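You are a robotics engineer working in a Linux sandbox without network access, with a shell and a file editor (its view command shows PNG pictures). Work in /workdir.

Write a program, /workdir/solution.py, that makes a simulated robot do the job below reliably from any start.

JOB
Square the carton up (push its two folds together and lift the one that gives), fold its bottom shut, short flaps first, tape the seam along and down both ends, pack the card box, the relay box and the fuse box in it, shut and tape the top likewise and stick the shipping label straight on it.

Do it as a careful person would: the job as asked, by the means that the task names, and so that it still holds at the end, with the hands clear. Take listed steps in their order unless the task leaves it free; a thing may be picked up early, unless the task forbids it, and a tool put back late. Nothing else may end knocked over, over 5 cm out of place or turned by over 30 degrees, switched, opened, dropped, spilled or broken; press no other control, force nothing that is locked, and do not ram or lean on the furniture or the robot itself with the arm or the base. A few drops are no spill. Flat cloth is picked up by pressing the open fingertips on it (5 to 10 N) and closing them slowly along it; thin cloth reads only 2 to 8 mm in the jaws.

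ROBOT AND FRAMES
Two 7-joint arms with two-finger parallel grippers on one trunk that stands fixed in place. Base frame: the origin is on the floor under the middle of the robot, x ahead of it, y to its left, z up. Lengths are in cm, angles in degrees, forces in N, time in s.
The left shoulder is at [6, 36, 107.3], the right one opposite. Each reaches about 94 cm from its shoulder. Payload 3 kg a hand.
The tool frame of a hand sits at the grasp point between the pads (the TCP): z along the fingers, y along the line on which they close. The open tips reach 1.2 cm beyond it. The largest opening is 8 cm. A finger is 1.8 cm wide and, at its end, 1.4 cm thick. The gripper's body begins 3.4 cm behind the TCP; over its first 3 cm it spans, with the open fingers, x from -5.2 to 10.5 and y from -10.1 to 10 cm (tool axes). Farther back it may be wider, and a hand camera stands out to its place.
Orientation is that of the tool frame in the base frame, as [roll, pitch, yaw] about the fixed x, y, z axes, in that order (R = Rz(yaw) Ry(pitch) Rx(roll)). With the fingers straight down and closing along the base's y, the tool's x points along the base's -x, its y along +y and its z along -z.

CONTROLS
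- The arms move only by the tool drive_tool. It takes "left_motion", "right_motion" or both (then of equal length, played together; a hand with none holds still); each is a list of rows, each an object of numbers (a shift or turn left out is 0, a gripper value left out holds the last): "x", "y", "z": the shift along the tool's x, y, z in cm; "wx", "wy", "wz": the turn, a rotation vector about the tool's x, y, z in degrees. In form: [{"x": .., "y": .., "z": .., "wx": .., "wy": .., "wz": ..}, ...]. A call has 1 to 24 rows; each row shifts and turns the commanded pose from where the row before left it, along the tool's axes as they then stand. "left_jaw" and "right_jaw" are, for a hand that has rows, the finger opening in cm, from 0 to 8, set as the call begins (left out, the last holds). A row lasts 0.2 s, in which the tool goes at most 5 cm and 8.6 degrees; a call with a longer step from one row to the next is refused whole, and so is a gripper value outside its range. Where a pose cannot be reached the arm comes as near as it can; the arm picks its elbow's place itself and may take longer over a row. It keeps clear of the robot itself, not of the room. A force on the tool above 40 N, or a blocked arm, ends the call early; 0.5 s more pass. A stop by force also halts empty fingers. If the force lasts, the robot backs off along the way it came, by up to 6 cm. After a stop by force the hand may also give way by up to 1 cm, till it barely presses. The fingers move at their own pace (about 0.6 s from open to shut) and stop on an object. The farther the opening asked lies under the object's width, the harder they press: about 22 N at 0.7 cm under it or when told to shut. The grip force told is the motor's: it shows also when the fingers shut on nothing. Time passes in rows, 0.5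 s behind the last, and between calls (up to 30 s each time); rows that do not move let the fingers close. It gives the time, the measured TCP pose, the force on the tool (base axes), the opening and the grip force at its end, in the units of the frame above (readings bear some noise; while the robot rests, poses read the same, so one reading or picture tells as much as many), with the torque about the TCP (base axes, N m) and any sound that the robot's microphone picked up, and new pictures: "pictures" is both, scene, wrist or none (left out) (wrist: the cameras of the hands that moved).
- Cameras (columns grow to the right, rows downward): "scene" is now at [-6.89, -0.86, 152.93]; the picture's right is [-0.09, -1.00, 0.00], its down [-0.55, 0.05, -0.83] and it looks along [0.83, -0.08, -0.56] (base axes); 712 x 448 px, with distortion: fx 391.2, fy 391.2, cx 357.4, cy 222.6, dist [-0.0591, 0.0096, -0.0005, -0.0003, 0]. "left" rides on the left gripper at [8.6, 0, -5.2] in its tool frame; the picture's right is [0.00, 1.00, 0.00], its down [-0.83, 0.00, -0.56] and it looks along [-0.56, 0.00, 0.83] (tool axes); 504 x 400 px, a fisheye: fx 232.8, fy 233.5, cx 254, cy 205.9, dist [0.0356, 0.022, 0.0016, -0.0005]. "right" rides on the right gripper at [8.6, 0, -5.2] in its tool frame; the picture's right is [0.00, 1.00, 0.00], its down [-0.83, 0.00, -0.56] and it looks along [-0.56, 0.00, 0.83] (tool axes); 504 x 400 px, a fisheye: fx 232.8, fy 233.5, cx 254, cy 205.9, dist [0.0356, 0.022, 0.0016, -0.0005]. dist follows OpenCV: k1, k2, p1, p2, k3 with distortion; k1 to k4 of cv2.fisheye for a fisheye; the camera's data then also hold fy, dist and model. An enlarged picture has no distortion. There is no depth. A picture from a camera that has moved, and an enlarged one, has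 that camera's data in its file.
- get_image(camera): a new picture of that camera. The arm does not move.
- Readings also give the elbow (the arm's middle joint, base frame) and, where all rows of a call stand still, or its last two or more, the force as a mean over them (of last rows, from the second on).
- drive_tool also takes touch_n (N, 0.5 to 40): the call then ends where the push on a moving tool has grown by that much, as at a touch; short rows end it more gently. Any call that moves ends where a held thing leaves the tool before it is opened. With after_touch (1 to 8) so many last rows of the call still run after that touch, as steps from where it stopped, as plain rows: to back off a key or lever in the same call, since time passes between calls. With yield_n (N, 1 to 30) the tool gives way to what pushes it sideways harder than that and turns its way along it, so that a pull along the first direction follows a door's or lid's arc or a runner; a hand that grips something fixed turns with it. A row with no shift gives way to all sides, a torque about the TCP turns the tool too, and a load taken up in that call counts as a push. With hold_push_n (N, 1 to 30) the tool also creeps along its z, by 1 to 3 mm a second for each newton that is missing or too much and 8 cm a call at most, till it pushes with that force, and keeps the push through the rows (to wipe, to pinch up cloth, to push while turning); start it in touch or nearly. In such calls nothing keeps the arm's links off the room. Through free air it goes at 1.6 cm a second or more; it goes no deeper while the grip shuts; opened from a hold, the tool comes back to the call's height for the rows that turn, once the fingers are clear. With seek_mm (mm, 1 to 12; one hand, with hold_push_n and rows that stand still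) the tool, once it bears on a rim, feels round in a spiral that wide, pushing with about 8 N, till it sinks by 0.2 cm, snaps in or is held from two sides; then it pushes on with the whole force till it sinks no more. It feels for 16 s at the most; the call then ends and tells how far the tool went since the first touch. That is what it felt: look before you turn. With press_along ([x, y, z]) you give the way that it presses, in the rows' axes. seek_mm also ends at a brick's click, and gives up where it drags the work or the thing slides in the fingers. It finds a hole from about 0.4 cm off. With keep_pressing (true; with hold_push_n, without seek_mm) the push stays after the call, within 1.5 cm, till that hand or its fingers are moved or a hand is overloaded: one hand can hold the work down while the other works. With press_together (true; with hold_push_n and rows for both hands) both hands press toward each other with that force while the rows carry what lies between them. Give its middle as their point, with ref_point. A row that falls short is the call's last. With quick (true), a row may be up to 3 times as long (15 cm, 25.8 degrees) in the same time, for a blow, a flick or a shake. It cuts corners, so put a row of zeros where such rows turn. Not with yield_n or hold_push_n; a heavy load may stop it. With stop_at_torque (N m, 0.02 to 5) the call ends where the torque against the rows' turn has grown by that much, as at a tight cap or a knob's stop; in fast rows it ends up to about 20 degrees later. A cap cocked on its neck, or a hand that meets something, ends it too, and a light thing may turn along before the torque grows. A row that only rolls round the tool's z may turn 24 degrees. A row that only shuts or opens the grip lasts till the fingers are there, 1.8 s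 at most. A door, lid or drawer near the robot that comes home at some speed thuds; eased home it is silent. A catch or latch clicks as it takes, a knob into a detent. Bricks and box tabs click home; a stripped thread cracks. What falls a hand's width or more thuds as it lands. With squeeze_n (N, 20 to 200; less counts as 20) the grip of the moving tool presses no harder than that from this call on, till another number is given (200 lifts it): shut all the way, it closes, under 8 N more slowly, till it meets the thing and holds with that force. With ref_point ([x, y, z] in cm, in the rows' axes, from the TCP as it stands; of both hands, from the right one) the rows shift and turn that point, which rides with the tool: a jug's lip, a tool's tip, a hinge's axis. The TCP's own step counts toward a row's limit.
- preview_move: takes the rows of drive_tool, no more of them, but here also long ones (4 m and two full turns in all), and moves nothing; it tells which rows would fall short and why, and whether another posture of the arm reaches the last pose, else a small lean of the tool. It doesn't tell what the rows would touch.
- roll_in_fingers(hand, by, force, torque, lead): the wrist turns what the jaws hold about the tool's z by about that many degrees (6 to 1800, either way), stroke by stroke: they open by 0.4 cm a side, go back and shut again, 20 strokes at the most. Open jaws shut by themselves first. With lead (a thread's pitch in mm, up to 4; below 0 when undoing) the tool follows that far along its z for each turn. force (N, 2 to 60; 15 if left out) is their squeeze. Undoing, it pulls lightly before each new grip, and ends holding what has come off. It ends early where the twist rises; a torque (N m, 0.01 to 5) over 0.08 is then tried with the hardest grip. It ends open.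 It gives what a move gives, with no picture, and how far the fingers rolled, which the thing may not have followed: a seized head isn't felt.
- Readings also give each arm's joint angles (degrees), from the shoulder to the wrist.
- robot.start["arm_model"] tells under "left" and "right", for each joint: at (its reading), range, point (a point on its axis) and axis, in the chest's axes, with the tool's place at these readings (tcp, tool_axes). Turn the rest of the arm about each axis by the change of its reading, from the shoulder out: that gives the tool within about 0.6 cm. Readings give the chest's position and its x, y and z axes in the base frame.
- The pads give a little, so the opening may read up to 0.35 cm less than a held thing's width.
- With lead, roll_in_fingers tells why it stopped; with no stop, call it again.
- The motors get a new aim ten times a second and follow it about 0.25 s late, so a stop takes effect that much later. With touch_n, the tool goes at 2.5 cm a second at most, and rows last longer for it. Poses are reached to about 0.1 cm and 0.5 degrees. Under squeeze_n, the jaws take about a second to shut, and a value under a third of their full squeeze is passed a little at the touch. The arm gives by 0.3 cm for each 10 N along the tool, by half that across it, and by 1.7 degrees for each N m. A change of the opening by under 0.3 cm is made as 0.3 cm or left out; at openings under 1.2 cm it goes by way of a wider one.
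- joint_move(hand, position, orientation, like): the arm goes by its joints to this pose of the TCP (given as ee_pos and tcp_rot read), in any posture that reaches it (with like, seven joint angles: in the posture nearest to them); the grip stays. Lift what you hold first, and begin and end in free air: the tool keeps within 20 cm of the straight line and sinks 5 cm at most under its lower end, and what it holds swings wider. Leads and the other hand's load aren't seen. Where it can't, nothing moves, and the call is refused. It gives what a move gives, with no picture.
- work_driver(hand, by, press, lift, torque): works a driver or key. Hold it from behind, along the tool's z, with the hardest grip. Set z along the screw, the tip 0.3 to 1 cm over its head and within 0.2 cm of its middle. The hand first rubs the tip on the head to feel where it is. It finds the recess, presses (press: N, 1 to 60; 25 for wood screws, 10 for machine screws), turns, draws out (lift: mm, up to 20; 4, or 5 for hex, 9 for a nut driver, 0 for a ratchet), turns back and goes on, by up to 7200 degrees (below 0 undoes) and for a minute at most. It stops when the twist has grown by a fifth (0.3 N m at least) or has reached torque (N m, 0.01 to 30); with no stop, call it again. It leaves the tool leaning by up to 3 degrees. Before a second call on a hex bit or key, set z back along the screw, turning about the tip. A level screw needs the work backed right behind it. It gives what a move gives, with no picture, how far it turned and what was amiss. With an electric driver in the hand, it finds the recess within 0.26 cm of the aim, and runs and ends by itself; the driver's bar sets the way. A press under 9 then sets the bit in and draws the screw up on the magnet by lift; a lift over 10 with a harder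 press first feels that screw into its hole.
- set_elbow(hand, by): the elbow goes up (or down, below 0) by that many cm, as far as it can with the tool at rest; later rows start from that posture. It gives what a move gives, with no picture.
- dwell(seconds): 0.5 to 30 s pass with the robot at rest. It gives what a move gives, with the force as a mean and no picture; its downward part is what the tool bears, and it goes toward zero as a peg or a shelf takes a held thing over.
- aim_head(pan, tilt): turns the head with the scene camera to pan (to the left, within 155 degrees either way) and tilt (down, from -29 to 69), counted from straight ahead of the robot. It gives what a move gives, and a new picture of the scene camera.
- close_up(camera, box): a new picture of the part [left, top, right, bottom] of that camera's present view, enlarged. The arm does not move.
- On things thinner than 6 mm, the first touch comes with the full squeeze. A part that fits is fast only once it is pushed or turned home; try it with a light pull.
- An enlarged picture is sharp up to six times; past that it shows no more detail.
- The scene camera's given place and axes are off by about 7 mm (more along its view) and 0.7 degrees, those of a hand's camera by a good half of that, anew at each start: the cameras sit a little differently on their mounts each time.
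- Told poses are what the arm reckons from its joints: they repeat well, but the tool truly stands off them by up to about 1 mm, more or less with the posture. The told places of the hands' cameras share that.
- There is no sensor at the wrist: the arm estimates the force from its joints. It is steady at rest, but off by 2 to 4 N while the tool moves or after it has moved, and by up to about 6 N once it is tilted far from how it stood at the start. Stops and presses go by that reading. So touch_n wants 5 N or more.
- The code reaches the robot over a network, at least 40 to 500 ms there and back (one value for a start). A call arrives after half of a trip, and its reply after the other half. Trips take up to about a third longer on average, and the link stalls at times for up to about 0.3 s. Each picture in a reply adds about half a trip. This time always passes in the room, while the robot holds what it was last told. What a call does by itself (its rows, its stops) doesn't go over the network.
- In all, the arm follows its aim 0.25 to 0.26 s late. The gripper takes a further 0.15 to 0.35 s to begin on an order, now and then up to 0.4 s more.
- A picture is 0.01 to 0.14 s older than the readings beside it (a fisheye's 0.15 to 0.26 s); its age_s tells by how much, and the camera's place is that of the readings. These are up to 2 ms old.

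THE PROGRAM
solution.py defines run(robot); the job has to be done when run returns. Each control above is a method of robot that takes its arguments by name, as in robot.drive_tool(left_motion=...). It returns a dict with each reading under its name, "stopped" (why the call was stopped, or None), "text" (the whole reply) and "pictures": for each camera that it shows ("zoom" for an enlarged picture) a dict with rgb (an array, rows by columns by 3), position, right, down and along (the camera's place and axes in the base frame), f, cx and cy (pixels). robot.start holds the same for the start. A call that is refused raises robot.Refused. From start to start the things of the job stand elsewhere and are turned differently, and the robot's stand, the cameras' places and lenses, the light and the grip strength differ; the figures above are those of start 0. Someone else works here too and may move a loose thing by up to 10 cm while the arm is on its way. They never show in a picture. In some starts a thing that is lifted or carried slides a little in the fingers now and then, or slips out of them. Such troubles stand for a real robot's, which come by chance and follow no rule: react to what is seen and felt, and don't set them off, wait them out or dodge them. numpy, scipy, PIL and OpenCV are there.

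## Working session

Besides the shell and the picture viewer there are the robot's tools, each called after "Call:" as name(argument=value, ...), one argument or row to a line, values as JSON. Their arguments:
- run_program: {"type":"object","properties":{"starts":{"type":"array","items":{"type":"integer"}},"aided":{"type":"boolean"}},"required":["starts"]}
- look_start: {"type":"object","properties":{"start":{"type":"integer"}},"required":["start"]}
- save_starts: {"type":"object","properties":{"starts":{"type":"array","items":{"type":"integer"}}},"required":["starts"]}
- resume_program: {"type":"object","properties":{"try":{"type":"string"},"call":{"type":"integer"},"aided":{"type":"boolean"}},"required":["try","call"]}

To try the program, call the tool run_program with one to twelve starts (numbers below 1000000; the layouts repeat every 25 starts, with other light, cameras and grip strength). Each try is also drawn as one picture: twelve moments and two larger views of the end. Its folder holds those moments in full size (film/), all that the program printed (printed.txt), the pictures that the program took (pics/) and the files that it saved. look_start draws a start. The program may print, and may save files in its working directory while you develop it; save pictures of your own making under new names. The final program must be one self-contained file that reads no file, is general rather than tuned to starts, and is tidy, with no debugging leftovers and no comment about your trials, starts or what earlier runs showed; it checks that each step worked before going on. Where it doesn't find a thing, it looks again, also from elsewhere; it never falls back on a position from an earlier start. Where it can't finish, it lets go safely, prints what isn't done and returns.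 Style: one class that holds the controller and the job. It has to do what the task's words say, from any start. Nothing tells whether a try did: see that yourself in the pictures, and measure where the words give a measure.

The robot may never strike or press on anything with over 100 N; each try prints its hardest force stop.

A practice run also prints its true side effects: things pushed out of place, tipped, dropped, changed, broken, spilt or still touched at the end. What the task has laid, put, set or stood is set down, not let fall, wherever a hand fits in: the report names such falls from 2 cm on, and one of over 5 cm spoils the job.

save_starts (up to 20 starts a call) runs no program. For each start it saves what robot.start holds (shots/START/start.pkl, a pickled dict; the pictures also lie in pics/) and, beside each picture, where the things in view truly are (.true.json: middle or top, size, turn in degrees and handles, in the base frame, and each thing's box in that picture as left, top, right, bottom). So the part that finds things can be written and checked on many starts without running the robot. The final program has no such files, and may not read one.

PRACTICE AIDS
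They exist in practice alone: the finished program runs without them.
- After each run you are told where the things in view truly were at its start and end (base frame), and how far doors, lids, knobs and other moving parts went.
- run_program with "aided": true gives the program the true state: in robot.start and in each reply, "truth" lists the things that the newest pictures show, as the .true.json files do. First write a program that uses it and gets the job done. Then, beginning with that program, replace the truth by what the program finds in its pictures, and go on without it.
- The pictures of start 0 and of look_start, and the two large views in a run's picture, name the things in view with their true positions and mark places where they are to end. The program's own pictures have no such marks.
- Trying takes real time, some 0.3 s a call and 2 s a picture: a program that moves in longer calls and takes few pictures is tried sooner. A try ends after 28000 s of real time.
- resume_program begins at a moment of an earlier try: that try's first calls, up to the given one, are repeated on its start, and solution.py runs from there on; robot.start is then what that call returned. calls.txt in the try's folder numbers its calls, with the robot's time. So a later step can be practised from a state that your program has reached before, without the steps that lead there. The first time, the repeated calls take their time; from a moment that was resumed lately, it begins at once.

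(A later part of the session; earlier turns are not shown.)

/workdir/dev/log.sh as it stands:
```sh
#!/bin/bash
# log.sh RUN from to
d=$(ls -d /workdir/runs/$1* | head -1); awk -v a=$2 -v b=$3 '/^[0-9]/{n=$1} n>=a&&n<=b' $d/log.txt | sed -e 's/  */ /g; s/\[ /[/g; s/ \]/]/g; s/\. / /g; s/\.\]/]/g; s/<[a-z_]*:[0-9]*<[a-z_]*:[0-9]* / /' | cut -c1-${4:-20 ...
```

Call:
run_program(
  starts=[25,27,30,38,41,44,28,33,39,43,45,46],
)

```text
start 25: the program ran to its end; ended at 1173 s after 649 calls; force stops 0; side effects: none; picture: runs/099_start25/film.png
truly, at the start (base frame, cm): carton middle [76.4, -18.3, 74.2], turned -99.0 degrees; card box middle [64.8, 27.5, 75.8], turned 29.0 degrees; carton inside top [72.0, -17.6, 82.8], turned -99.0 degrees; relay box middle [69.8, 1.3, 75.4], turned -180.0 degrees; fuse box middle [68.4, 10.9, 75.6], turned 76.0 degrees; shipping label middle [84.0, 4.9, 81.5], turned -79.0 degrees; carton back bottom flap middle [64.4, -33.5, 75.2], turned to 0.0 degrees (shut 90.0, open 0.0); carton front bottom flap middle [67.1, -16.8, 74.2], turned to 0.0 degrees (shut 90.0, open 0.0); carton left bottom flap middle [68.1, -13.3, 74.9], turned to 0.0 degrees (shut 90.0, open 0.0); carton right bottom flap middle [64.2, -37.0, 74.5], turned to -0.0 degrees (shut 90.0, open 0.0); label feeder middle [86.5, 5.4, 77.7], turned -79.0 degrees; carton back wall middle [73.6, -35.0, 75.2], turned to 178.0 degrees (shut 90.0, open 0.0); carton left wall middle [77.0, -14.8, 74.9], turned to 2.0 degrees (shut 90.0, open 0.0)
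truly, at the end (base frame, cm): carton middle [68.4, -11.3, 79.2], turned -7.0 degrees; shipping label middle [69.2, -16.0, 84.5], turned -97.0 degrees
truly, parts that move: carton back bottom flap turns from 90 (shut) to 0 (open) degrees: 0 at the start, -0.2 to 90.3 on the way, 90 at the end; carton front bottom flap turns from 90 (shut) to 0 (open) degrees: 0 at the start, 0 to 90.3 on the way, 90 at the end; carton left bottom flap turns from 90 (shut) to 0 (open) degrees: 0 at the start, 0 to 165.5 on the way, 89.8 at the end; carton right bottom flap turns from 90 (shut) to 0 (open) degrees: -0 at the start, -0.1 to 167.9 on the way, 89.7 at the end; carton back wall turns from 90 (shut) to 0 (open) degrees: 178 at the start, 47.1 to 178 on the way, 89.5 at the end; carton left wall turns from 90 (shut) to 0 (open) degrees: 2 at the start, 2 to 132.9 on the way, 90.5 at the end; carton back top flap turns from 90 (shut) to 0 (open) degrees: 0 at the start, -91.5 to 90.3 on the way, 90.1 at the end; carton front top flap turns from 90 (shut) to 0 (open) degrees: 0 at the start, -91 to 90.3 on the way, 90.2 at the end
Trouble: stopped in row 4 (left hand): the held thing left the tool; the commanded pose is now the measured one
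Trouble: a hand fell short
end at stage 16

start 27: the program ran to its end; ended at 972 s after 504 calls; force stops 0; side effects: none; picture: runs/099_start27/film.png
truly, at the start (base frame, cm): carton middle [75.2, -18.3, 74.2], turned -106.0 degrees; card box middle [67.1, 0.8, 75.8], turned 3.0 degrees; carton inside top [70.9, -17.1, 82.8], turned -106.0 degrees; relay box middle [67.3, 8.5, 75.4], turned -4.0 degrees; fuse box middle [72.5, 20.1, 75.6], turned -163.0 degrees; shipping label middle [86.3, 7.1, 81.5], turned -77.0 degrees; carton back bottom flap middle [61.4, -32.0, 75.2], turned to 0.0 degrees (shut 90.0, open 0.0); carton right bottom flap middle [60.8, -35.5, 74.5], turned to -0.0 degrees (shut 90.0, open 0.0); carton front bottom flap middle [66.2, -15.7, 74.2], turned to 0.0 degrees (shut 90.0, open 0.0); carton left bottom flap middle [67.5, -12.4, 74.9], turned to 0.0 degrees (shut 90.0, open 0.0); label feeder middle [88.9, 7.7, 77.7], turned -77.0 degrees; carton back wall middle [70.4, -34.6, 75.2], turned to 178.0 degrees (shut 90.0, open 0.0); carton left wall middle [76.2, -15.0, 74.9], turned to 2.0 degrees (shut 90.0, open 0.0); carton back top flap middle [79.4, -37.3, 75.2], turned to 0.0 degrees (shut 90.0, open 0.0)
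truly, at the end (base frame, cm): carton middle [69.6, -11.3, 79.2], turned -6.0 degrees; shipping label middle [69.5, -15.8, 84.5], turned -97.0 degrees
truly, parts that move: carton back bottom flap turns from 90 (shut) to 0 (open) degrees: 0 at the start, 0 to 90.3 on the way, 90 at the end; carton right bottom flap turns from 90 (shut) to 0 (open) degrees: -0 at the start, -0 to 165.8 on the way, 89.7 at the end; carton front bottom flap turns from 90 (shut) to 0 (open) degrees: 0 at the start, 0 to 90.3 on the way, 90 at the end; carton left bottom flap turns from 90 (shut) to 0 (open) degrees: 0 at the start, 0 to 168.8 on the way, 89.7 at the end; carton back wall turns from 90 (shut) to 0 (open) degrees: 178 at the start, 45.9 to 178 on the way, 90 at the end; carton left wall turns from 90 (shut) to 0 (open) degrees: 2 at the start, 2 to 134.1 on the way, 90 at the end; carton back top flap turns from 90 (shut) to 0 (open) degrees: 0 at the start, -90.3 to 90.3 on the way, 90 at the end; carton front top flap turns from 90 (shut) to 0 (open) degrees: 0 at the start, -90 to 90.3 on the way, 90.2 at the end
end at stage 16

start 30: the program ran to its end; ended at 1030 s after 561 calls; force stops 0; side effects: none; picture: runs/099_start30/film.png
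truly, at the start (base frame, cm): carton middle [72.4, -13.6, 74.2], turned -107.0 degrees; card box middle [66.8, 21.0, 75.8], turned -10.0 degrees; carton inside top [68.2, -12.3, 82.8], turned -107.0 degrees; relay box middle [70.1, 12.0, 75.4], turned 1.0 degrees; fuse box middle [92.4, 18.1, 75.6], turned -4.0 degrees; shipping label middle [89.2, 6.0, 81.5], turned -98.0 degrees; carton back bottom flap middle [58.5, -27.2, 75.2], turned to 0.0 degrees (shut 90.0, open 0.0); carton right bottom flap middle [57.9, -30.6, 74.5], turned to -0.0 degrees (shut 90.0, open 0.0); carton back wall middle [67.5, -29.9, 75.2], turned to 178.0 degrees (shut 90.0, open 0.0); carton back top flap middle [76.5, -32.6, 75.2], turned to 0.0 degrees (shut 90.0, open 0.0); carton front bottom flap middle [63.4, -10.9, 74.2], turned to 0.0 degrees (shut 90.0, open 0.0); carton left bottom flap middle [64.8, -7.7, 74.9], turned to 0.0 degrees (shut 90.0, open 0.0); carton left wall middle [73.4, -10.3, 74.9], turned to 2.0 degrees (shut 90.0, open 0.0); carton front top flap middle [81.4, -16.4, 74.2], turned to 0.0 degrees (shut 90.0, open 0.0); carton left top flap middle [82.0, -12.9, 74.9], turned to 0.0 degrees (shut 90.0, open 0.0); red tape gun middle [76.7, -56.0, 76.9], turned 9.0 degrees
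truly, at the end (base frame, cm): carton middle [68.9, -11.6, 79.2], turned -6.0 degrees; carton inside top [68.0, -20.2, 74.8], turned -6.0 degrees; shipping label middle [69.1, -16.1, 84.5], turned -97.0 degrees
truly, parts that move: carton back bottom flap turns from 90 (shut) to 0 (open) degrees: 0 at the start, -0.1 to 90.3 on the way, 90 at the end; carton right bottom flap turns from 90 (shut) to 0 (open) degrees: -0 at the start, -0 to 165.6 on the way, 89.7 at the end; carton back wall turns from 90 (shut) to 0 (open) degrees: 178 at the start, 46.2 to 178 on the way, 92 at the end; carton back top flap turns from 90 (shut) to 0 (open) degrees: 0 at the start, -90.9 to 90.3 on the way, 90 at the end; carton front bottom flap turns from 90 (shut) to 0 (open) degrees: 0 at the start, 0 to 90.3 on the way, 90 at the end; carton left bottom flap turns from 90 (shut) to 0 (open) degrees: 0 at the start, 0 to 168.6 on the way, 89.7 at the end; carton left wall turns from 90 (shut) to 0 (open) degrees: 2 at the start, 2 to 133.8 on the way, 88 at the end; carton front top flap turns from 90 (shut) to 0 (open) degrees: 0 at the start, -90.4 to 90.3 on the way, 90.2 at the end
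Trouble: stopped in row 18 (right hand): the held thing left the tool; the commanded pose is now the measured one
end at stage 16

start 38: the program ran to its end; ended at 984 s after 550 calls; force stops 0; side effects: none; picture: runs/099_start38/film.png
truly, at the start (base frame, cm): carton middle [72.1, -26.8, 74.2], turned -94.0 degrees; card box middle [66.4, -5.6, 75.8], turned 1.0 degrees; carton inside top [67.6, -26.5, 82.8], turned -94.0 degrees; relay box middle [69.1, 5.5, 75.4], turned 78.0 degrees; fuse box middle [66.5, 18.8, 75.6], turned -103.0 degrees; shipping label middle [86.2, -3.9, 81.5], turned -100.0 degrees; carton back bottom flap middle [61.5, -43.1, 75.2], turned to 0.0 degrees (shut 90.0, open 0.0); carton right bottom flap middle [61.7, -46.6, 74.5], turned to -0.0 degrees (shut 90.0, open 0.0); carton back wall middle [70.9, -43.7, 75.2], turned to 178.0 degrees (shut 90.0, open 0.0); carton front bottom flap middle [62.7, -26.1, 74.2], turned to 0.0 degrees (shut 90.0, open 0.0); carton left bottom flap middle [63.3, -22.7, 74.9], turned to 0.0 degrees (shut 90.0, open 0.0); carton left wall middle [72.3, -23.3, 74.9], turned to 2.0 degrees (shut 90.0, open 0.0); carton back top flap middle [80.3, -44.4, 75.2], turned to 0.0 degrees (shut 90.0, open 0.0)
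truly, at the end (base frame, cm): carton middle [68.5, -11.1, 79.2], turned -5.0 degrees; shipping label middle [68.4, -15.5, 84.5], turned -95.0 degrees
truly, parts that move: carton back bottom flap turns from 90 (shut) to 0 (open) degrees: 0 at the start, 0 to 90.3 on the way, 90 at the end; carton right bottom flap turns from 90 (shut) to 0 (open) degrees: -0 at the start, -0.1 to 168.1 on the way, 89.7 at the end; carton back wall turns from 90 (shut) to 0 (open) degrees: 178 at the start, 46.8 to 178 on the way, 89.2 at the end; carton front bottom flap turns from 90 (shut) to 0 (open) degrees: 0 at the start, 0 to 90.3 on the way, 90 at the end; carton left bottom flap turns from 90 (shut) to 0 (open) degrees: 0 at the start, -0.1 to 166 on the way, 89.7 at the end; carton left wall turns from 90 (shut) to 0 (open) degrees: 2 at the start, 2 to 133.2 on the way, 90.8 at the end; carton back top flap turns from 90 (shut) to 0 (open) degrees: 0 at the start, -90.4 to 90.3 on the way, 90 at the end; carton front top flap turns from 90 (shut) to 0 (open) degrees: 0 at the start, -91 to 90.3 on the way, 90.2 at the end
end at stage 16

start 41: the program ran to its end; ended at 949 s after 520 calls; force stops 0; side effects: none; picture: runs/099_start41/film.png
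truly, at the start (base frame, cm): carton middle [69.7, -27.0, 74.2], turned -82.0 degrees; card box middle [69.3, 1.6, 75.8], turned -50.0 degrees; carton inside top [65.3, -27.6, 82.8], turned -82.0 degrees; relay box middle [84.8, 20.2, 75.4], turned 153.0 degrees; fuse box middle [67.5, 18.3, 75.6], turned 85.0 degrees; shipping label middle [88.6, -2.7, 81.5], turned -89.0 degrees; carton left bottom flap middle [60.3, -24.8, 74.9], turned to 0.0 degrees (shut 90.0, open 0.0); carton front bottom flap middle [60.4, -28.3, 74.2], turned to 0.0 degrees (shut 90.0, open 0.0); carton left wall middle [69.2, -23.5, 74.9], turned to 2.0 degrees (shut 90.0, open 0.0); carton back bottom flap middle [62.8, -45.2, 75.2], turned to 0.0 degrees (shut 90.0, open 0.0); carton right bottom flap middle [63.7, -48.6, 74.5], turned to -0.0 degrees (shut 90.0, open 0.0); carton back wall middle [72.1, -43.8, 75.2], turned to 178.0 degrees (shut 90.0, open 0.0); carton left top flap middle [78.1, -22.3, 74.9], turned to 0.0 degrees (shut 90.0, open 0.0); carton front top flap middle [79.0, -25.7, 74.2], turned to 0.0 degrees (shut 90.0, open 0.0)
truly, at the end (base frame, cm): carton middle [70.9, -11.5, 79.2], turned -11.0 degrees; carton inside top [69.2, -20.0, 74.8], turned -11.0 degrees; shipping label middle [70.6, -15.9, 84.5], turned -102.0 degrees
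truly, parts that move: carton left bottom flap turns from 90 (shut) to 0 (open) degrees: 0 at the start, 0 to 170.7 on the way, 89.7 at the end; carton front bottom flap turns from 90 (shut) to 0 (open) degrees: 0 at the start, 0 to 90.3 on the way, 90 at the end; carton left wall turns from 90 (shut) to 0 (open) degrees: 2 at the start, 2 to 133 on the way, 88.3 at the end; carton back bottom flap turns from 90 (shut) to 0 (open) degrees: 0 at the start, -0.2 to 90.3 on the way, 90 at the end; carton right bottom flap turns from 90 (shut) to 0 (open) degrees: -0 at the start, -0 to 165 on the way, 89.7 at the end; carton back wall turns from 90 (shut) to 0 (open) degrees: 178 at the start, 47 to 178 on the way, 91.7 at the end; carton left top flap turns from 90 (shut) to 0 (open) degrees: 0 at the start, -1.1 to 128.8 on the way, 89.9 at the end; carton front top flap turns from 90 (shut) to 0 (open) degrees: 0 at the start, -91.2 to 90.3 on the way, 90.2 at the end
end at stage 16

start 44: the program ran to its end; ended at 901 s after 508 calls; force stops 0; side effects: none; picture: runs/099_start44/film.png
truly, at the start (base frame, cm): carton middle [76.1, -31.2, 74.2], turned -111.0 degrees; card box middle [65.1, -10.3, 75.8], turned 6.0 degrees; carton inside top [71.9, -29.6, 82.8], turned -111.0 degrees; relay box middle [63.2, -0.8, 75.4], turned -20.0 degrees; fuse box middle [74.0, 15.1, 75.6], turned -116.0 degrees; shipping label middle [86.6, -4.8, 81.5], turned -70.0 degrees; carton back bottom flap middle [61.3, -43.8, 75.2], turned to 0.0 degrees (shut 90.0, open 0.0); carton right bottom flap middle [60.4, -47.2, 74.5], turned to -0.0 degrees (shut 90.0, open 0.0); carton back wall middle [70.1, -47.1, 75.2], turned to 178.0 degrees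 (shut 90.0, open 0.0); carton front bottom flap middle [67.3, -27.9, 74.2], turned to 0.0 degrees (shut 90.0, open 0.0); carton left bottom flap middle [68.9, -24.7, 74.9], turned to 0.0 degrees (shut 90.0, open 0.0); carton left wall middle [77.3, -27.9, 74.9], turned to 2.0 degrees (shut 90.0, open 0.0); carton back top flap middle [78.9, -50.4, 75.2], turned to 0.0 degrees (shut 90.0, open 0.0); carton front top flap middle [84.9, -34.5, 74.2], turned to 0.0 degrees (shut 90.0, open 0.0); carton left top flap middle [85.7, -31.1, 74.9], turned to 0.0 degrees (shut 90.0, open 0.0)
truly, at the end (base frame, cm): carton middle [69.1, -11.5, 79.2], turned -7.0 degrees; shipping label middle [69.2, -16.0, 84.5], turned -97.0 degrees
truly, parts that move: carton back bottom flap turns from 90 (shut) to 0 (open) degrees: 0 at the start, -0.3 to 90.3 on the way, 90 at the end; carton right bottom flap turns from 90 (shut) to 0 (open) degrees: -0 at the start, -0.5 to 166.5 on the way, 89.7 at the end; carton back wall turns from 90 (shut) to 0 (open) degrees: 178 at the start, 48.2 to 178 on the way, 91.5 at the end; carton front bottom flap turns from 90 (shut) to 0 (open) degrees: 0 at the start, -0.4 to 90.3 on the way, 90 at the end; carton left bottom flap turns from 90 (shut) to 0 (open) degrees: 0 at the start, 0 to 168.8 on the way, 89.7 at the end; carton left wall turns from 90 (shut) to 0 (open) degrees: 2 at the start, 2 to 131.8 on the way, 88.5 at the end; carton back top flap turns from 90 (shut) to 0 (open) degrees: 0 at the start, -91.6 to 90.3 on the way, 90.1 at the end; carton front top flap turns from 90 (shut) to 0 (open) degrees: 0 at the start, -91.4 to 90.3 on the way, 90.2 at the end
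end at stage 16

start 28: the program ran to its end; ended at 915 s after 488 calls; force stops 0; side effects: none; picture: runs/099_start28/film.png
truly, at the start (base frame, cm): carton middle [73.8, -18.5, 74.2], turned -90.0 degrees; card box middle [68.3, 0.0, 75.8], turned 4.0 degrees; carton inside top [69.3, -18.5, 82.8], turned -90.0 degrees; relay box middle [67.3, 8.5, 75.4], turned -4.0 degrees; fuse box middle [59.5, 19.2, 75.6], turned 5.0 degrees; shipping label middle [86.8, 6.0, 81.5], turned -90.0 degrees; label feeder middle [89.4, 6.0, 77.7], turned -90.0 degrees; carton front bottom flap middle [64.4, -18.5, 74.2], turned to 0.0 degrees (shut 90.0, open 0.0); carton left bottom flap middle [64.8, -15.0, 74.9], turned to 0.0 degrees (shut 90.0, open 0.0); carton back bottom flap middle [64.4, -35.5, 75.2], turned to 0.0 degrees (shut 90.0, open 0.0); carton left wall middle [73.8, -15.0, 74.9], turned to 2.0 degrees (shut 90.0, open 0.0); carton back wall middle [73.8, -35.5, 75.2], turned to 178.0 degrees (shut 90.0, open 0.0); carton left top flap middle [82.8, -15.0, 74.9], turned to 0.0 degrees (shut 90.0, open 0.0)
truly, at the end (base frame, cm): carton middle [68.8, -11.4, 79.2], turned -6.0 degrees; carton inside top [67.9, -20.0, 74.8], turned -6.0 degrees; shipping label middle [67.8, -15.6, 84.5], turned -97.0 degrees
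truly, parts that move: carton front bottom flap turns from 90 (shut) to 0 (open) degrees: 0 at the start, 0 to 90.3 on the way, 90 at the end; carton left bottom flap turns from 90 (shut) to 0 (open) degrees: 0 at the start, 0 to 165.4 on the way, 89.7 at the end; carton back bottom flap turns from 90 (shut) to 0 (open) degrees: 0 at the start, -0.1 to 90.3 on the way, 90 at the end; carton left wall turns from 90 (shut) to 0 (open) degrees: 2 at the start, 2 to 133 on the way, 90.3 at the end; carton back wall turns from 90 (shut) to 0 (open) degrees: 178 at the start, 47 to 178 on the way, 89.7 at the end; carton left top flap turns from 90 (shut) to 0 (open) degrees: 0 at the start, -1.4 to 126.6 on the way, 89.9 at the end; carton back top flap turns from 90 (shut) to 0 (open) degrees: 0 at the start, -91.4 to 90.3 on the way, 90.1 at the end; carton front top flap turns from 90 (shut) to 0 (open) degrees: 0 at the start, -91.7 to 90.3 on the way, 90.2 at the end
end at stage 16

start 33: the program ran to its end; ended at 752 s after 469 calls; force stops 0; side effects: none; picture: runs/099_start33/film.png
truly, at the start (base frame, cm): carton middle [73.1, -32.5, 74.2], turned -78.0 degrees; card box middle [66.6, 8.6, 75.8], turned -179.0 degrees; carton inside top [68.7, -33.5, 82.8], turned -78.0 degrees; relay box middle [62.1, -2.2, 75.4], turned 4.0 degrees; fuse box middle [81.5, 12.0, 75.6], turned 134.0 degrees; shipping label middle [86.8, -3.4, 81.5], turned -98.0 degrees; carton left bottom flap middle [63.5, -31.0, 74.9], turned to 0.0 degrees (shut 90.0, open 0.0); carton front bottom flap middle [63.9, -34.5, 74.2], turned to 0.0 degrees (shut 90.0, open 0.0); carton left wall middle [72.3, -29.1, 74.9], turned to 2.0 degrees (shut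 90.0, open 0.0); carton back bottom flap middle [67.5, -51.1, 75.2], turned to 0.0 degrees (shut 90.0, open 0.0); carton left top flap middle [81.1, -27.2, 74.9], turned to 0.0 degrees (shut 90.0, open 0.0); carton front top flap middle [82.2, -30.5, 74.2], turned to 0.0 degrees (shut 90.0, open 0.0); carton back wall middle [76.7, -49.1, 75.2], turned to 178.0 degrees (shut 90.0, open 0.0)
truly, at the end (base frame, cm): carton middle [69.1, -11.4, 87.6], turned 175.0 degrees; card box middle [66.8, 25.1, 75.8], turned -180.0 degrees; carton inside top [68.2, -20.0, 92.1], turned 175.0 degrees; relay box middle [82.2, 22.2, 75.4], turned -1.0 degrees; fuse box middle [81.5, 12.0, 75.6], turned 134.0 degrees; shipping label middle [86.8, -3.4, 81.5], turned -98.0 degrees
truly, parts that move: carton left bottom flap turns from 90 (shut) to 0 (open) degrees: 0 at the start, 0 to 166.6 on the way, 90 at the end; carton front bottom flap turns from 90 (shut) to 0 (open) degrees: 0 at the start, 0 to 90.3 on the way, 90.3 at the end; carton left wall turns from 90 (shut) to 0 (open) degrees: 2 at the start, 2 to 130.8 on the way, 87.8 at the end; carton back bottom flap turns from 90 (shut) to 0 (open) degrees: 0 at the start, -0.2 to 90.3 on the way, 90 at the end; carton left top flap turns from 90 (shut) to 0 (open) degrees: 0 at the start, 0 to 0 on the way, 0 at the end; carton front top flap turns from 90 (shut) to 0 (open) degrees: 0 at the start, 0 to 5.7 on the way, 1.5 at the end; carton back wall turns from 90 (shut) to 0 (open) degrees: 178 at the start, 49.2 to 178 on the way, 92.2 at the end; carton back top flap turns from 90 (shut) to 0 (open) degrees: 0 at the start, -0.3 to 0.7 on the way, 0.3 at the end
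Trouble: a hand fell short
The hands are not clear: a hand fell short
Trouble: the gun is not to be seen
Trouble: a hand fell short
The hands are not clear: a hand fell short
Trouble: the gun is not to be seen
Trouble: a hand fell short
The hands are not clear: a hand fell short
Trouble: the gun is not to be seen
Trouble: the tape does not cover the seam
FAILED tape the bottom RuntimeError('given up') [('work', 1717)]
end at stage 6

start 39: the program ran to its end; ended at 1032 s after 552 calls; force stops 0; side effects: none; picture: runs/099_start39/film.png
truly, at the start (base frame, cm): carton middle [69.3, -21.7, 74.2], turned -94.0 degrees; card box middle [64.1, -0.5, 75.8], turned -177.0 degrees; carton inside top [64.8, -21.4, 82.8], turned -94.0 degrees; relay box middle [68.8, 8.3, 75.4], turned -4.0 degrees; fuse box middle [68.7, 20.7, 75.6], turned -135.0 degrees; shipping label middle [82.9, 9.6, 81.5], turned -100.0 degrees; carton back bottom flap middle [58.7, -38.0, 75.2], turned to 0.0 degrees (shut 90.0, open 0.0); carton right bottom flap middle [58.9, -41.5, 74.5], turned to -0.0 degrees (shut 90.0, open 0.0); carton back wall middle [68.1, -38.6, 75.2], turned to 178.0 degrees (shut 90.0, open 0.0); carton front bottom flap middle [59.9, -21.0, 74.2], turned to 0.0 degrees (shut 90.0, open 0.0); carton left bottom flap middle [60.6, -17.5, 74.9], turned to 0.0 degrees (shut 90.0, open 0.0); carton left wall middle [69.5, -18.2, 74.9], turned to 2.0 degrees (shut 90.0, open 0.0); carton back top flap middle [77.5, -39.3, 75.2], turned to 0.0 degrees (shut 90.0, open 0.0); label feeder middle [85.5, 9.1, 77.7], turned -100.0 degrees; carton front top flap middle [78.6, -22.3, 74.2], turned to 0.0 degrees (shut 90.0, open 0.0); carton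 left top flap middle [78.5, -18.8, 74.9], turned to 0.0 degrees (shut 90.0, open 0.0)
truly, at the end (base frame, cm): carton middle [69.2, -11.5, 79.2], turned -8.0 degrees; shipping label middle [68.4, -15.6, 84.5], turned -97.0 degrees
truly, parts that move: carton back bottom flap turns from 90 (shut) to 0 (open) degrees: 0 at the start, -0.1 to 90.3 on the way, 90 at the end; carton right bottom flap turns from 90 (shut) to 0 (open) degrees: -0 at the start, -0 to 166.2 on the way, 89.7 at the end; carton back wall turns from 90 (shut) to 0 (open) degrees: 178 at the start, 45.9 to 178 on the way, 89.2 at the end; carton front bottom flap turns from 90 (shut) to 0 (open) degrees: 0 at the start, 0 to 90.3 on the way, 90 at the end; carton left bottom flap turns from 90 (shut) to 0 (open) degrees: 0 at the start, 0 to 166.4 on the way, 89.7 at the end; carton left wall turns from 90 (shut) to 0 (open) degrees: 2 at the start, 2 to 134.1 on the way, 90.8 at the end; carton back top flap turns from 90 (shut) to 0 (open) degrees: 0 at the start, -90.5 to 90.3 on the way, 90 at the end; carton front top flap turns from 90 (shut) to 0 (open) degrees: 0 at the start, -90.3 to 90.3 on the way, 90.2 at the end
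end at stage 16

start 43: the program ran to its end; ended at 969 s after 523 calls; force stops 0; side effects: none; picture: runs/099_start43/film.png
truly, at the start (base frame, cm): carton middle [69.9, -27.3, 74.2], turned -89.0 degrees; card box middle [74.3, -6.1, 75.8], turned 11.0 degrees; carton inside top [65.5, -27.4, 82.8], turned -89.0 degrees; relay box middle [64.8, 4.5, 75.4], turned 12.0 degrees; fuse box middle [77.6, 13.2, 75.6], turned 27.0 degrees; shipping label middle [88.8, -3.1, 81.5], turned -70.0 degrees; carton back bottom flap middle [60.7, -44.4, 75.2], turned to 0.0 degrees (shut 90.0, open 0.0); carton front bottom flap middle [60.5, -27.4, 74.2], turned to 0.0 degrees (shut 90.0, open 0.0); carton left bottom flap middle [60.9, -23.9, 74.9], turned to 0.0 degrees (shut 90.0, open 0.0); carton back wall middle [70.1, -44.3, 75.2], turned to 178.0 degrees (shut 90.0, open 0.0); carton left wall middle [69.9, -23.8, 74.9], turned to 2.0 degrees (shut 90.0, open 0.0); carton back top flap middle [79.5, -44.2, 75.2], turned to 0.0 degrees (shut 90.0, open 0.0)
truly, at the end (base frame, cm): carton middle [69.5, -11.5, 79.2], turned -8.0 degrees; shipping label middle [69.2, -15.9, 84.5], turned -99.0 degrees
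truly, parts that move: carton back bottom flap turns from 90 (shut) to 0 (open) degrees: 0 at the start, -0.3 to 90.3 on the way, 90 at the end; carton front bottom flap turns from 90 (shut) to 0 (open) degrees: 0 at the start, 0 to 90.3 on the way, 90 at the end; carton left bottom flap turns from 90 (shut) to 0 (open) degrees: 0 at the start, 0 to 168.3 on the way, 89.7 at the end; carton back wall turns from 90 (shut) to 0 (open) degrees: 178 at the start, 46.2 to 178 on the way, 91.3 at the end; carton left wall turns from 90 (shut) to 0 (open) degrees: 2 at the start, 2 to 133.8 on the way, 88.7 at the end; carton back top flap turns from 90 (shut) to 0 (open) degrees: 0 at the start, -91 to 90.3 on the way, 90 at the end; carton front top flap turns from 90 (shut) to 0 (open) degrees: 0 at the start, -91.2 to 90.3 on the way, 90.2 at the end; carton left top flap turns from 90 (shut) to 0 (open) degrees: 0 at the start, 0 to 127.4 on the way, 89.9 at the end
end at stage 16

start 45: the program ran to its end; ended at 882 s after 496 calls; force stops 0; side effects: none; picture: runs/099_start45/film.png
truly, at the start (base frame, cm): carton middle [73.8, -18.5, 74.2], turned -90.0 degrees; card box middle [68.3, 0.0, 75.8], turned 4.0 degrees; carton inside top [69.3, -18.5, 82.8], turned -90.0 degrees; relay box middle [80.4, 19.7, 75.4], turned -148.0 degrees; fuse box middle [61.8, 19.5, 75.6], turned 165.0 degrees; shipping label middle [86.8, 6.0, 81.5], turned -90.0 degrees; carton front bottom flap middle [64.4, -18.5, 74.2], turned to 0.0 degrees (shut 90.0, open 0.0); carton left bottom flap middle [64.8, -15.0, 74.9], turned to 0.0 degrees (shut 90.0, open 0.0); carton back bottom flap middle [64.4, -35.5, 75.2], turned to 0.0 degrees (shut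 90.0, open 0.0); carton right bottom flap middle [64.8, -39.0, 74.5], turned to -0.0 degrees (shut 90.0, open 0.0); carton left wall middle [73.8, -15.0, 74.9], turned to 2.0 degrees (shut 90.0, open 0.0); carton back wall middle [73.8, -35.5, 75.2], turned to 178.0 degrees (shut 90.0, open 0.0); label feeder middle [89.4, 6.0, 77.7], turned -90.0 degrees; carton left top flap middle [82.8, -15.0, 74.9], turned to 0.0 degrees (shut 90.0, open 0.0); carton front top flap middle [83.2, -18.5, 74.2], turned to 0.0 degrees (shut 90.0, open 0.0)
truly, at the end (base frame, cm): carton middle [69.2, -11.7, 79.2], turned -8.0 degrees; carton inside top [68.1, -20.3, 74.8], turned -8.0 degrees; shipping label middle [69.1, -16.2, 84.5], turned -98.0 degrees
truly, parts that move: carton front bottom flap turns from 90 (shut) to 0 (open) degrees: 0 at the start, 0 to 90.3 on the way, 90 at the end; carton left bottom flap turns from 90 (shut) to 0 (open) degrees: 0 at the start, 0 to 167.6 on the way, 89.7 at the end; carton back bottom flap turns from 90 (shut) to 0 (open) degrees: 0 at the start, -0.3 to 90.3 on the way, 90 at the end; carton right bottom flap turns from 90 (shut) to 0 (open) degrees: -0 at the start, -0 to 165.6 on the way, 89.8 at the end; carton left wall turns from 90 (shut) to 0 (open) degrees: 2 at the start, 2 to 133.2 on the way, 88.9 at the end; carton back wall turns from 90 (shut) to 0 (open) degrees: 178 at the start, 46.8 to 178 on the way, 91.1 at the end; carton left top flap turns from 90 (shut) to 0 (open) degrees: 0 at the start, -3.7 to 126.2 on the way, 89.9 at the end; carton front top flap turns from 90 (shut) to 0 (open) degrees: 0 at the start, -90.5 to 90.3 on the way, 90.2 at the end
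end at stage 16

start 46: the program ran to its end; ended at 1120 s after 512 calls; force stops 0; side effects: none; picture: runs/099_start46/film.png
truly, at the start (base frame, cm): carton middle [72.5, -17.1, 74.2], turned -85.0 degrees; card box middle [73.8, 0.3, 75.8], turned 0.0 degrees; carton inside top [68.0, -17.5, 82.8], turned -85.0 degrees; relay box middle [65.9, 14.5, 75.4], turned 85.0 degrees; fuse box middle [74.5, 20.6, 75.6], turned -112.0 degrees; shipping label middle [85.0, 11.4, 81.5], turned -83.0 degrees; carton back bottom flap middle [64.7, -34.9, 75.2], turned to 0.0 degrees (shut 90.0, open 0.0); carton front bottom flap middle [63.1, -18.0, 74.2], turned to 0.0 degrees (shut 90.0, open 0.0); carton left bottom flap middle [63.2, -14.5, 74.9], turned to 0.0 degrees (shut 90.0, open 0.0); carton right bottom flap middle [65.4, -38.4, 74.5], turned to -0.0 degrees (shut 90.0, open 0.0); label feeder middle [87.6, 11.7, 77.7], turned -83.0 degrees; carton back wall middle [74.0, -34.0, 75.2], turned to 178.0 degrees (shut 90.0, open 0.0); carton left wall middle [72.2, -13.6, 74.9], turned to 2.0 degrees (shut 90.0, open 0.0)
truly, at the end (base frame, cm): carton middle [69.3, -11.4, 79.2], turned -8.0 degrees; carton inside top [68.2, -20.0, 74.8], turned -8.0 degrees; shipping label middle [68.9, -16.0, 84.5], turned -98.0 degrees
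truly, parts that move: carton back bottom flap turns from 90 (shut) to 0 (open) degrees: 0 at the start, -0.1 to 90.2 on the way, 90 at the end; carton front bottom flap turns from 90 (shut) to 0 (open) degrees: 0 at the start, 0 to 90.3 on the way, 90 at the end; carton left bottom flap turns from 90 (shut) to 0 (open) degrees: 0 at the start, 0 to 168.6 on the way, 89.7 at the end; carton right bottom flap turns from 90 (shut) to 0 (open) degrees: -0 at the start, -0 to 165 on the way, 89.8 at the end; carton back wall turns from 90 (shut) to 0 (open) degrees: 178 at the start, 45.8 to 178 on the way, 92.1 at the end; carton left wall turns from 90 (shut) to 0 (open) degrees: 2 at the start, 2 to 134.2 on the way, 87.9 at the end; carton back top flap turns from 90 (shut) to 0 (open) degrees: 0 at the start, -91 to 90.2 on the way, 90.1 at the end; carton front top flap turns from 90 (shut) to 0 (open) degrees: 0 at the start, -90.2 to 90.3 on the way, 90.2 at the end
end at stage 16
```

```bash
cd /workdir; grep -v -E "^   (fit|search|flap)" runs/099_start33/dev.txt | cut -c1-220 | head -30; echo; grep -v -E "^   (fit|search|flap)" runs/099_start25/dev.txt | cut -c1-220 | head -40
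```

```text
== 0 find the things: call 30 t 37 real 34 
  #38 carry:980<shift:997 stopped in row 2 (left hand): the force on the tool changed by as much as was asked; the commanded pose now li
  #51 carry:980<shift:997 stopped in row 2 (left hand): the force on the tool changed by as much as was asked; the commanded pose now li
  #104 square_up:1076<traced:1712 stopped in row 10 (right hand): the force on the tool changed by as much as was asked; the commanded pose now 
== 1 square the carton up: call 112 t 180 real 134 
== 2 stand it upside down: call 138 t 225 real 45 
== 3 fold the short bottom flaps: call 155 t 254 real 22 
== 4 turn the carton lengthwise: call 167 t 275 real 20 
== 5 fold the long bottom flaps: call 184 t 301 real 22 
  #209 lay_gun_back:1341<tape:1332 ['right hand out of reach, approached as far as the arm can: row 8 (row 8: the arm is stretched; short by 1.4 cm and 0.0 degrees)']
   raised #209 [('traced', 1712), ('tape', 1332), ('lay_gun_back', 1341), ('move', 625)]
Trouble: a hand fell short
   at trouble 
REFUSED joint_move it found no way there; nothing moved
REFUSED joint_move it found no way there; nothing moved
REFUSED joint_move it found no way there; nothing moved
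  #211 reach:677<let_go:712 ['right hand out of reach, approached as far as the arm can: row 1 (row 1: the arm is stretched; short by 2.6 cm and 7.0 degrees)', 'heard: snap']
The hands are not clear: a hand fell short
REFUSED joint_move it found no way there; nothing moved
REFUSED joint_move it found no way there; nothing moved
REFUSED joint_move it found no way there; nothing moved
REFUSED joint_move it found no way there; nothing moved
Trouble: the gun is not to be seen
   at trouble 
  #278 lay_gun_back:1341<tape:1332 ['right hand out of reach, approached as far as the arm can: row 14 (row 14: the arm is stretched; short by 0.8 cm and 0.0 degrees)', 'heard: snap']
  #279 lay_gun_back:1342<tape:1332 ['right hand out of reach, approached as far as the arm can: row 1 (row 1: the arm is stretched; short by 1.9 cm and 5.0 degrees)']
   raised #279 [('traced', 1712), ('tape', 1332), ('lay_gun_back', 1342), ('move', 625)]
Trouble: a hand fell short
   at trouble 
REFUSED joint_move it found no way there; nothing moved

== 0 find the things: call 29 t 36 real 33 
  #37 carry:980<shift:997 stopped in row 2 (left hand): the force on the tool changed by as much as was asked; the commanded pose now li
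  #47 take:967<shift:996 stopped in row 7 (left hand): the force on the tool changed by as much as was asked; the commanded pose now li
  #59 carry:979<shift:997 stopped in row 4 (left hand): the held thing left the tool; the commanded pose is now the measured one
   raised #59 [('square_up', 1066), ('prepare_flat', 1042), ('shift', 997), ('carry', 979), ('move', 625)]
Trouble: stopped in row 4 (left hand): the held thing left the tool; the commanded pose is now the measured one
   at trouble 
  #149 square_up:1076<traced:1712 stopped in row 10 (right hand): the force on the tool changed by as much as was asked; the commanded pose now 
== 1 square the carton up: call 157 t 253 real 190 
== 2 stand it upside down: call 185 t 299 real 46 
== 3 fold the short bottom flaps: call 202 t 328 real 23 
== 4 turn the carton lengthwise: call 214 t 350 real 21 
== 5 fold the long bottom flaps: call 231 t 377 real 20 
  #282 lay_gun_back:1341<tape:1332 ['right hand out of reach, approached as far as the arm can: row 5 (row 5: joint 4 at its end (1 is at the shoulder); short by 0.7 cm and 0.0 degrees)']
   raised #282 [('traced', 1712), ('tape', 1332), ('lay_gun_back', 1341), ('move', 625)]
Trouble: a hand fell short
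   at trouble 
  #284 reach:672<let_go:712 ['right hand out of reach, approached as far as the arm can: row 1 (row 1: joint 4 at its end (1 is at the shoulder); short by 2.5 cm and 0.0 degrees)']
  #285 reach:672<let_go:712 ['right hand out of reach, approached as far as the arm can: row 1 (row 1: joint 4 at its end (1 is at the shoulder); short by 3.7 cm and 0.0 degrees)']
  #286 reach:672<let_go:712 ['right hand out of reach, approached as far as the arm can: row 1 (row 1: joint 4 at its end (1 is at the shoulder); short by 3.7 cm and 0.0 degrees)']
== 6 tape the bottom: call 377 t 635 real 319 
== 7 turn the carton upright: call 404 t 687 real 53 
== 8 open its top: call 420 t 710 real 18 
== 9 pack the boxes: call 509 t 919 real 189 
== 10 fold the short top flaps: call 531 t 954 real 31 
== 11 fold the long top flaps: call 553 t 1000 real 50 
== 12 tape the top: call 600 t 1093 real 150 
== 13 lay the label on: call 627 t 1136 real 59 
  #634 press_label:1568<traced:1712 stopped in row 9 (right hand): the force on the tool changed by as much as was asked; the commanded pose now l
  #636 press_label:1568<traced:1712 stopped in row 9 (right hand): the force on the tool changed by as much as was asked; the commanded pose now l
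  #638 press_label:1568<traced:1712 stopped in row 9 (right hand): the force on the tool changed by as much as was asked; the commanded pose now l
  #640 press_label:1568<traced:1712 stopped in row 8 (right hand): the force on the tool changed by as much as was asked; the commanded pose now l
  #642 press_label:1568<traced:1712 stopped in row 8 (right hand): the force on the tool changed by as much as was asked; the commanded pose now l
  #644 press_label:1568<traced:1712 stopped in row 8 (right hand): the force on the tool changed by as much as was asked; the commanded pose now l
== 14 press it down: call 648 t 1172 real 40 
== 15 put the gun in its place: call 649 t 1172 real 1 
```

```bash
cd /workdir && dev/log.sh 099_start33 186 216 190; echo; dev/log.sh 099_start25 262 300 190
```

```text
188 j swing:657 r [67.4 -74.7 107.9] F[-1 1 -0] M[-0.16, 0.18, -0.05] w6.04 q[-37 22 4 92 7 48 -26]
189 d reach:679 r [67.4 -74.6 88.1] F[1 0 1] M[-0.02, -0.02, -0.11] w5.05 q[-37 37 5 100 10 26 -30]
192 d grip_gun:1204 r [71.5 -75.5 81.2] F[1 0 -1] M[-0.14, 0.09, -0.08] w5.05 q[-35 51 4 86 9 25 -29]
193 d close_on_gun:1194 r [71.4 -75.5 77.1] F[1 1 1] M[-0.16, 0.17, 0.1] w5.05 q[-35 56 4 84 9 23 -29]
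194 d grip:635 r [71.4 -75.5 77.1] F[-2 2 2] M[-0.13, 0.19, -0.02] w2.20 q[-35 56 4 84 9 23 -29]
195 j swing:657 l [60.5 -18.9 107.9] F[-1 1 -0] M[-0.34, -0.07, -0.14] w6.00 q[22 29 28 92 -26 32 18]
196 d reach:679 l [60.5 -18.9 103.4] F[-0 2 0] M[-0.38, -0.07, -0.05] w8.02 q[23 32 25 94 -28 27 21]
199 d lay_tape:1362 l [60.2 -19.2 94.7] F[1 1 10] M[-0.55, -0.11, -0.08] w7.90 q[28 38 19 96 -34 17 26]
200 d lay_tape:1363 r [65.6 -38.1 122] F[2 -1 -5] M[0.11, 0.33, 0.25] w2.20 q[-30 10 9 99 65 95 68]
201 d roll:1350 r [85.2 -22.6 115] F[2 1 -4] M[0.0, 0.37, 0.12] w2.20 q[-11 48 15 54 60 78 83]
202 d roll:1350 r [84.8 -22.6 105.6] F[3 -0 -4] M[-0.23, 0.05, 0.07] w2.20 q[-12 51 16 62 62 74 74]
203 d roll:1350 r [84.9 -22.7 105.7] F[4 0 -4] M[-0.2, -0.2, 0.06] w2.28 q[-12 52 15 60 61 75 77]
 > heard: rip
204 d roll:1350 r [84.8 -22.6 110.3] F[4 -1 -4] M[-0.24, -0.14, -0.08] w2.28 q[-12 49 16 58 61 77 81]
205 d roll:1350 r [84.8 -22.6 105.6] F[6 -2 -2] M[-0.35, -0.3, 0.28] w2.39 q[-12 52 15 59 61 76 80]
 > heard: rip
206 d roll:1350 r [84.9 -22.6 110.2] F[4 -1 -6] M[0.01, -0.25, 0.01] w2.39 q[-12 51 16 55 60 79 85]
207 d roll:1350 r [84.9 -22.6 105.7] F[6 -1 -2] M[-0.44, -0.36, 0.1] w2.51 q[-12 54 16 56 60 79 85]
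208 d roll:1350 r [84.9 -22.6 110.3] F[6 -1 -4] M[-0.19, -0.39, 0.14] w2.51 q[-12 52 16 53 59 80 89]
209 d lay_gun_back:1341 r [86.2 -29.8 110.8] F[2 1 -3] M[-0.39, 0.3, 0.22] w2.20 q[-23 77 69 25 5 87 106]
 > right hand out of reach, approached as far as the arm can: row 8 (row 8: the arm is stretched; short by 1.4 cm and 0.0 degrees)
211 d reach:677 r [86 -30.2 110.8] F[2 -1 -1] M[-0.24, 0.23, 0.24] w2.20 q[-24 77 69 26 5 88 105]
 > right hand out of reach, approached as far as the arm can: row 1 (row 1: the arm is stretched; short by 2.6 cm and 7.0 degrees)
 > heard: snap
212 d reach:672 l [60.2 -19.1 107.4] F[-1 1 -1] M[-0.32, -0.26, 0.1] w8.02 q[23 29 26 92 -25 31 18]
213 j swing:657 l [42 52 110] F[1 -1 1] M[0.08, -0.09, 0.03] w8.02 q[-25 -28 1 143 0 65 -24]
214 d reach:677 r [42 -60 110.1] F[0 1 -4] M[-0.09, 0.48, 0.12] w2.20 q[-130 64 118 132 -52 92 9]

262 d roll:1350 r [35.7 -16.1 94.9] F[2 -2 -5] M[0.29, -0.29, 0.51] w2.19 q[82 -33 -88 174 110 59 -101]
263 d roll:1350 r [35.7 -16.2 92.9] F[-1 -1 -5] M[0.22, -0.37, 0.49] w2.19 q[93 -31 -100 172 109 63 -104]
264 d press:699 r [35.7 -16.2 92.9] F[-1 -1 -6] M[0.24, -0.32, 0.5] w2.19 q[93 -31 -100 172 109 63 -104]
265 d press:699 r [35.9 -16.2 92.9] F[-4 -2 -6] M[0.24, -0.31, 0.35] w2.19 q[93 -31 -100 172 109 62 -104]
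 > heard: rip
266 d press:699 r [36.1 -16.2 92.9] F[-5 -2 -6] M[0.26, -0.3, 0.33] w2.19 q[93 -31 -100 172 109 62 -104]
267 d press:699 r [36.3 -16.3 92.9] F[-5 -2 -7] M[0.27, -0.24, 0.16] w2.19 q[93 -31 -100 171 109 62 -104]
268 d press:699 r [36.4 -16.3 92.9] F[-6 -2 -6] M[0.29, -0.29, 0.12] w2.19 q[93 -31 -100 171 109 62 -104]
269 d press:699 r [36.6 -16.3 92.9] F[-4 -2 -7] M[0.27, -0.26, 0.18] w2.19 q[94 -31 -101 171 109 62 -104]
270 d press:699 r [36.7 -16.3 92.9] F[-7 -3 -6] M[0.25, -0.32, 0.05] w2.19 q[94 -31 -101 171 109 62 -104]
271 d press:699 r [36.9 -16.3 92.9] F[-5 -3 -7] M[0.22, -0.28, 0.09] w2.19 q[94 -31 -101 170 109 62 -104]
272 d press:699 r [37.1 -16.4 92.9] F[-6 -2 -7] M[0.24, -0.3, 0.02] w2.19 q[94 -31 -101 170 109 62 -104]
273 d press:699 r [37.2 -16.4 92.8] F[-8 -3 -6] M[0.22, -0.34, -0.03] w2.19 q[95 -31 -102 170 109 62 -104]
274 d press:699 r [37.2 -16.5 92.9] F[-8 -3 -7] M[0.23, -0.26, -0.11] w2.19 q[94 -31 -101 170 109 62 -103]
275 d press:699 r [37.3 -16.4 92.9] F[-7 -3 -6] M[0.23, -0.33, -0.12] w2.19 q[95 -31 -101 170 109 62 -103]
276 d press:699 r [37.5 -16.4 92.9] F[-7 -3 -6] M[0.25, -0.27, -0.17] w2.19 q[95 -31 -101 170 110 62 -103]
277 d press:699 r [37.6 -16.4 92.9] F[-8 -3 -6] M[0.24, -0.35, -0.15] w2.19 q[95 -31 -102 170 109 62 -103]
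278 d press:699 r [37.6 -16.5 92.9] F[-8 -3 -6] M[0.26, -0.38, -0.14] w2.19 q[95 -31 -102 169 109 62 -103]
279 d press:699 r [37.8 -16.5 92.9] F[-7 -3 -7] M[0.32, -0.31, -0.24] w2.19 q[95 -31 -102 169 109 62 -103]
280 d press:699 r [37.8 -16.5 92.9] F[-7 -2 -6] M[0.3, -0.33, -0.19] w2.19 q[95 -31 -102 169 109 62 -103]
281 d press:699 r [38 -16.5 92.9] F[-6 -2 -6] M[0.31, -0.37, -0.13] w2.19 q[96 -32 -102 169 109 62 -103]
282 d lay_gun_back:1341 r [35.4 -19.8 93.7] F[2 -1 -6] M[0.29, -0.22, 0.32] w2.19 q[73 -58 -98 174 90 35 -101]
 > right hand out of reach, approached as far as the arm can: row 5 (row 5: joint 4 at its end (1 is at the shoulder); short by 0.7 cm and 0.0 degrees)
284 d reach:672 r [35.4 -19.7 94] F[2 -1 -5] M[0.28, -0.26, 0.23] w2.19 q[73 -58 -98 174 91 35 -101]
 > right hand out of reach, approached as far as the arm can: row 1 (row 1: joint 4 at its end (1 is at the shoulder); short by 2.5 cm and 0.0 degrees)
285 d reach:672 r [35.5 -19.7 94.1] F[2 -2 -6] M[0.35, -0.27, 0.27] w2.19 q[73 -59 -98 174 90 34 -100]
 > right hand out of reach, approached as far as the arm can: row 1 (row 1: joint 4 at its end (1 is at the shoulder); short by 3.7 cm and 0.0 degrees)
286 d reach:672 r [35.6 -19.6 94.4] F[1 -1 -6] M[0.35, -0.4, 0.21] w2.19 q[73 -60 -97 174 91 33 -100]
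 > right hand out of reach, approached as far as the arm can: row 1 (row 1: joint 4 at its end (1 is at the shoulder); short by 3.7 cm and 0.0 degrees)
287 j swing:657 r [82.1 -63.9 101.8] F[2 -1 -4] M[0.03, 0.38, -0.06] w2.19 q[-24 43 5 68 4 52 -24]
 > heard: snap
288 d reach:679 r [82.2 -63.9 82.2] F[2 -2 -4] M[0.1, 0.4, -0.04] w2.19 q[-24 59 5 70 5 34 -26]
289 d let_go:713 r [82.1 -63.9 77] F[1 -2 -4] M[0.01, 0.32, 0.18] w2.19 q[-24 65 5 66 5 31 -27]
290 d grip:635 r [82.2 -63.9 77.1] F[1 -2 -1] M[0.17, 0.06, 0.08] w3.70 q[-24 65 5 66 5 31 -27]
291 d let_go:715 l [72.1 -11.6 98] F[0 -1 -2] M[-0.11, -0.2, -0.27] w5.99 q[0 63 55 64 -18 54 -62] | r [80.6 -63.9 81.8] F[2 -1 -1] M[0.09, 0.03, -0.18] w3.70 q[-25 56 6 75 5 31 -27]
292 d reach:672 l [72.1 -11.6 101.4] F[0 0 -1] M[-0.2, -0.04, 0.07] w5.99 q[0 61 56 62 -17 58 -61]
293 j swing:657 l [42 52.1 110] F[0 -0 -1] M[-0.03, -0.13, 0.15] w5.99 q[-26 -29 2 143 1 66 -25]
294 d reach:672 r [80.6 -63.8 101.8] F[1 -2 -3] M[0.23, -0.02, 0.13] w3.70 q[-25 40 5 74 5 49 -25]
295 j swing:657 r [42 -60 110] F[1 -1 -1] M[0.32, -0.1, -0.05] w3.70 q[-34 -21 0 137 0 64 -34]
299 j swing:657 r [60 -52.1 106] F[2 -0 -2] M[0.07, 0.13, 0.04] w3.70 q[-20 3 3 116 0 60 -17]
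```

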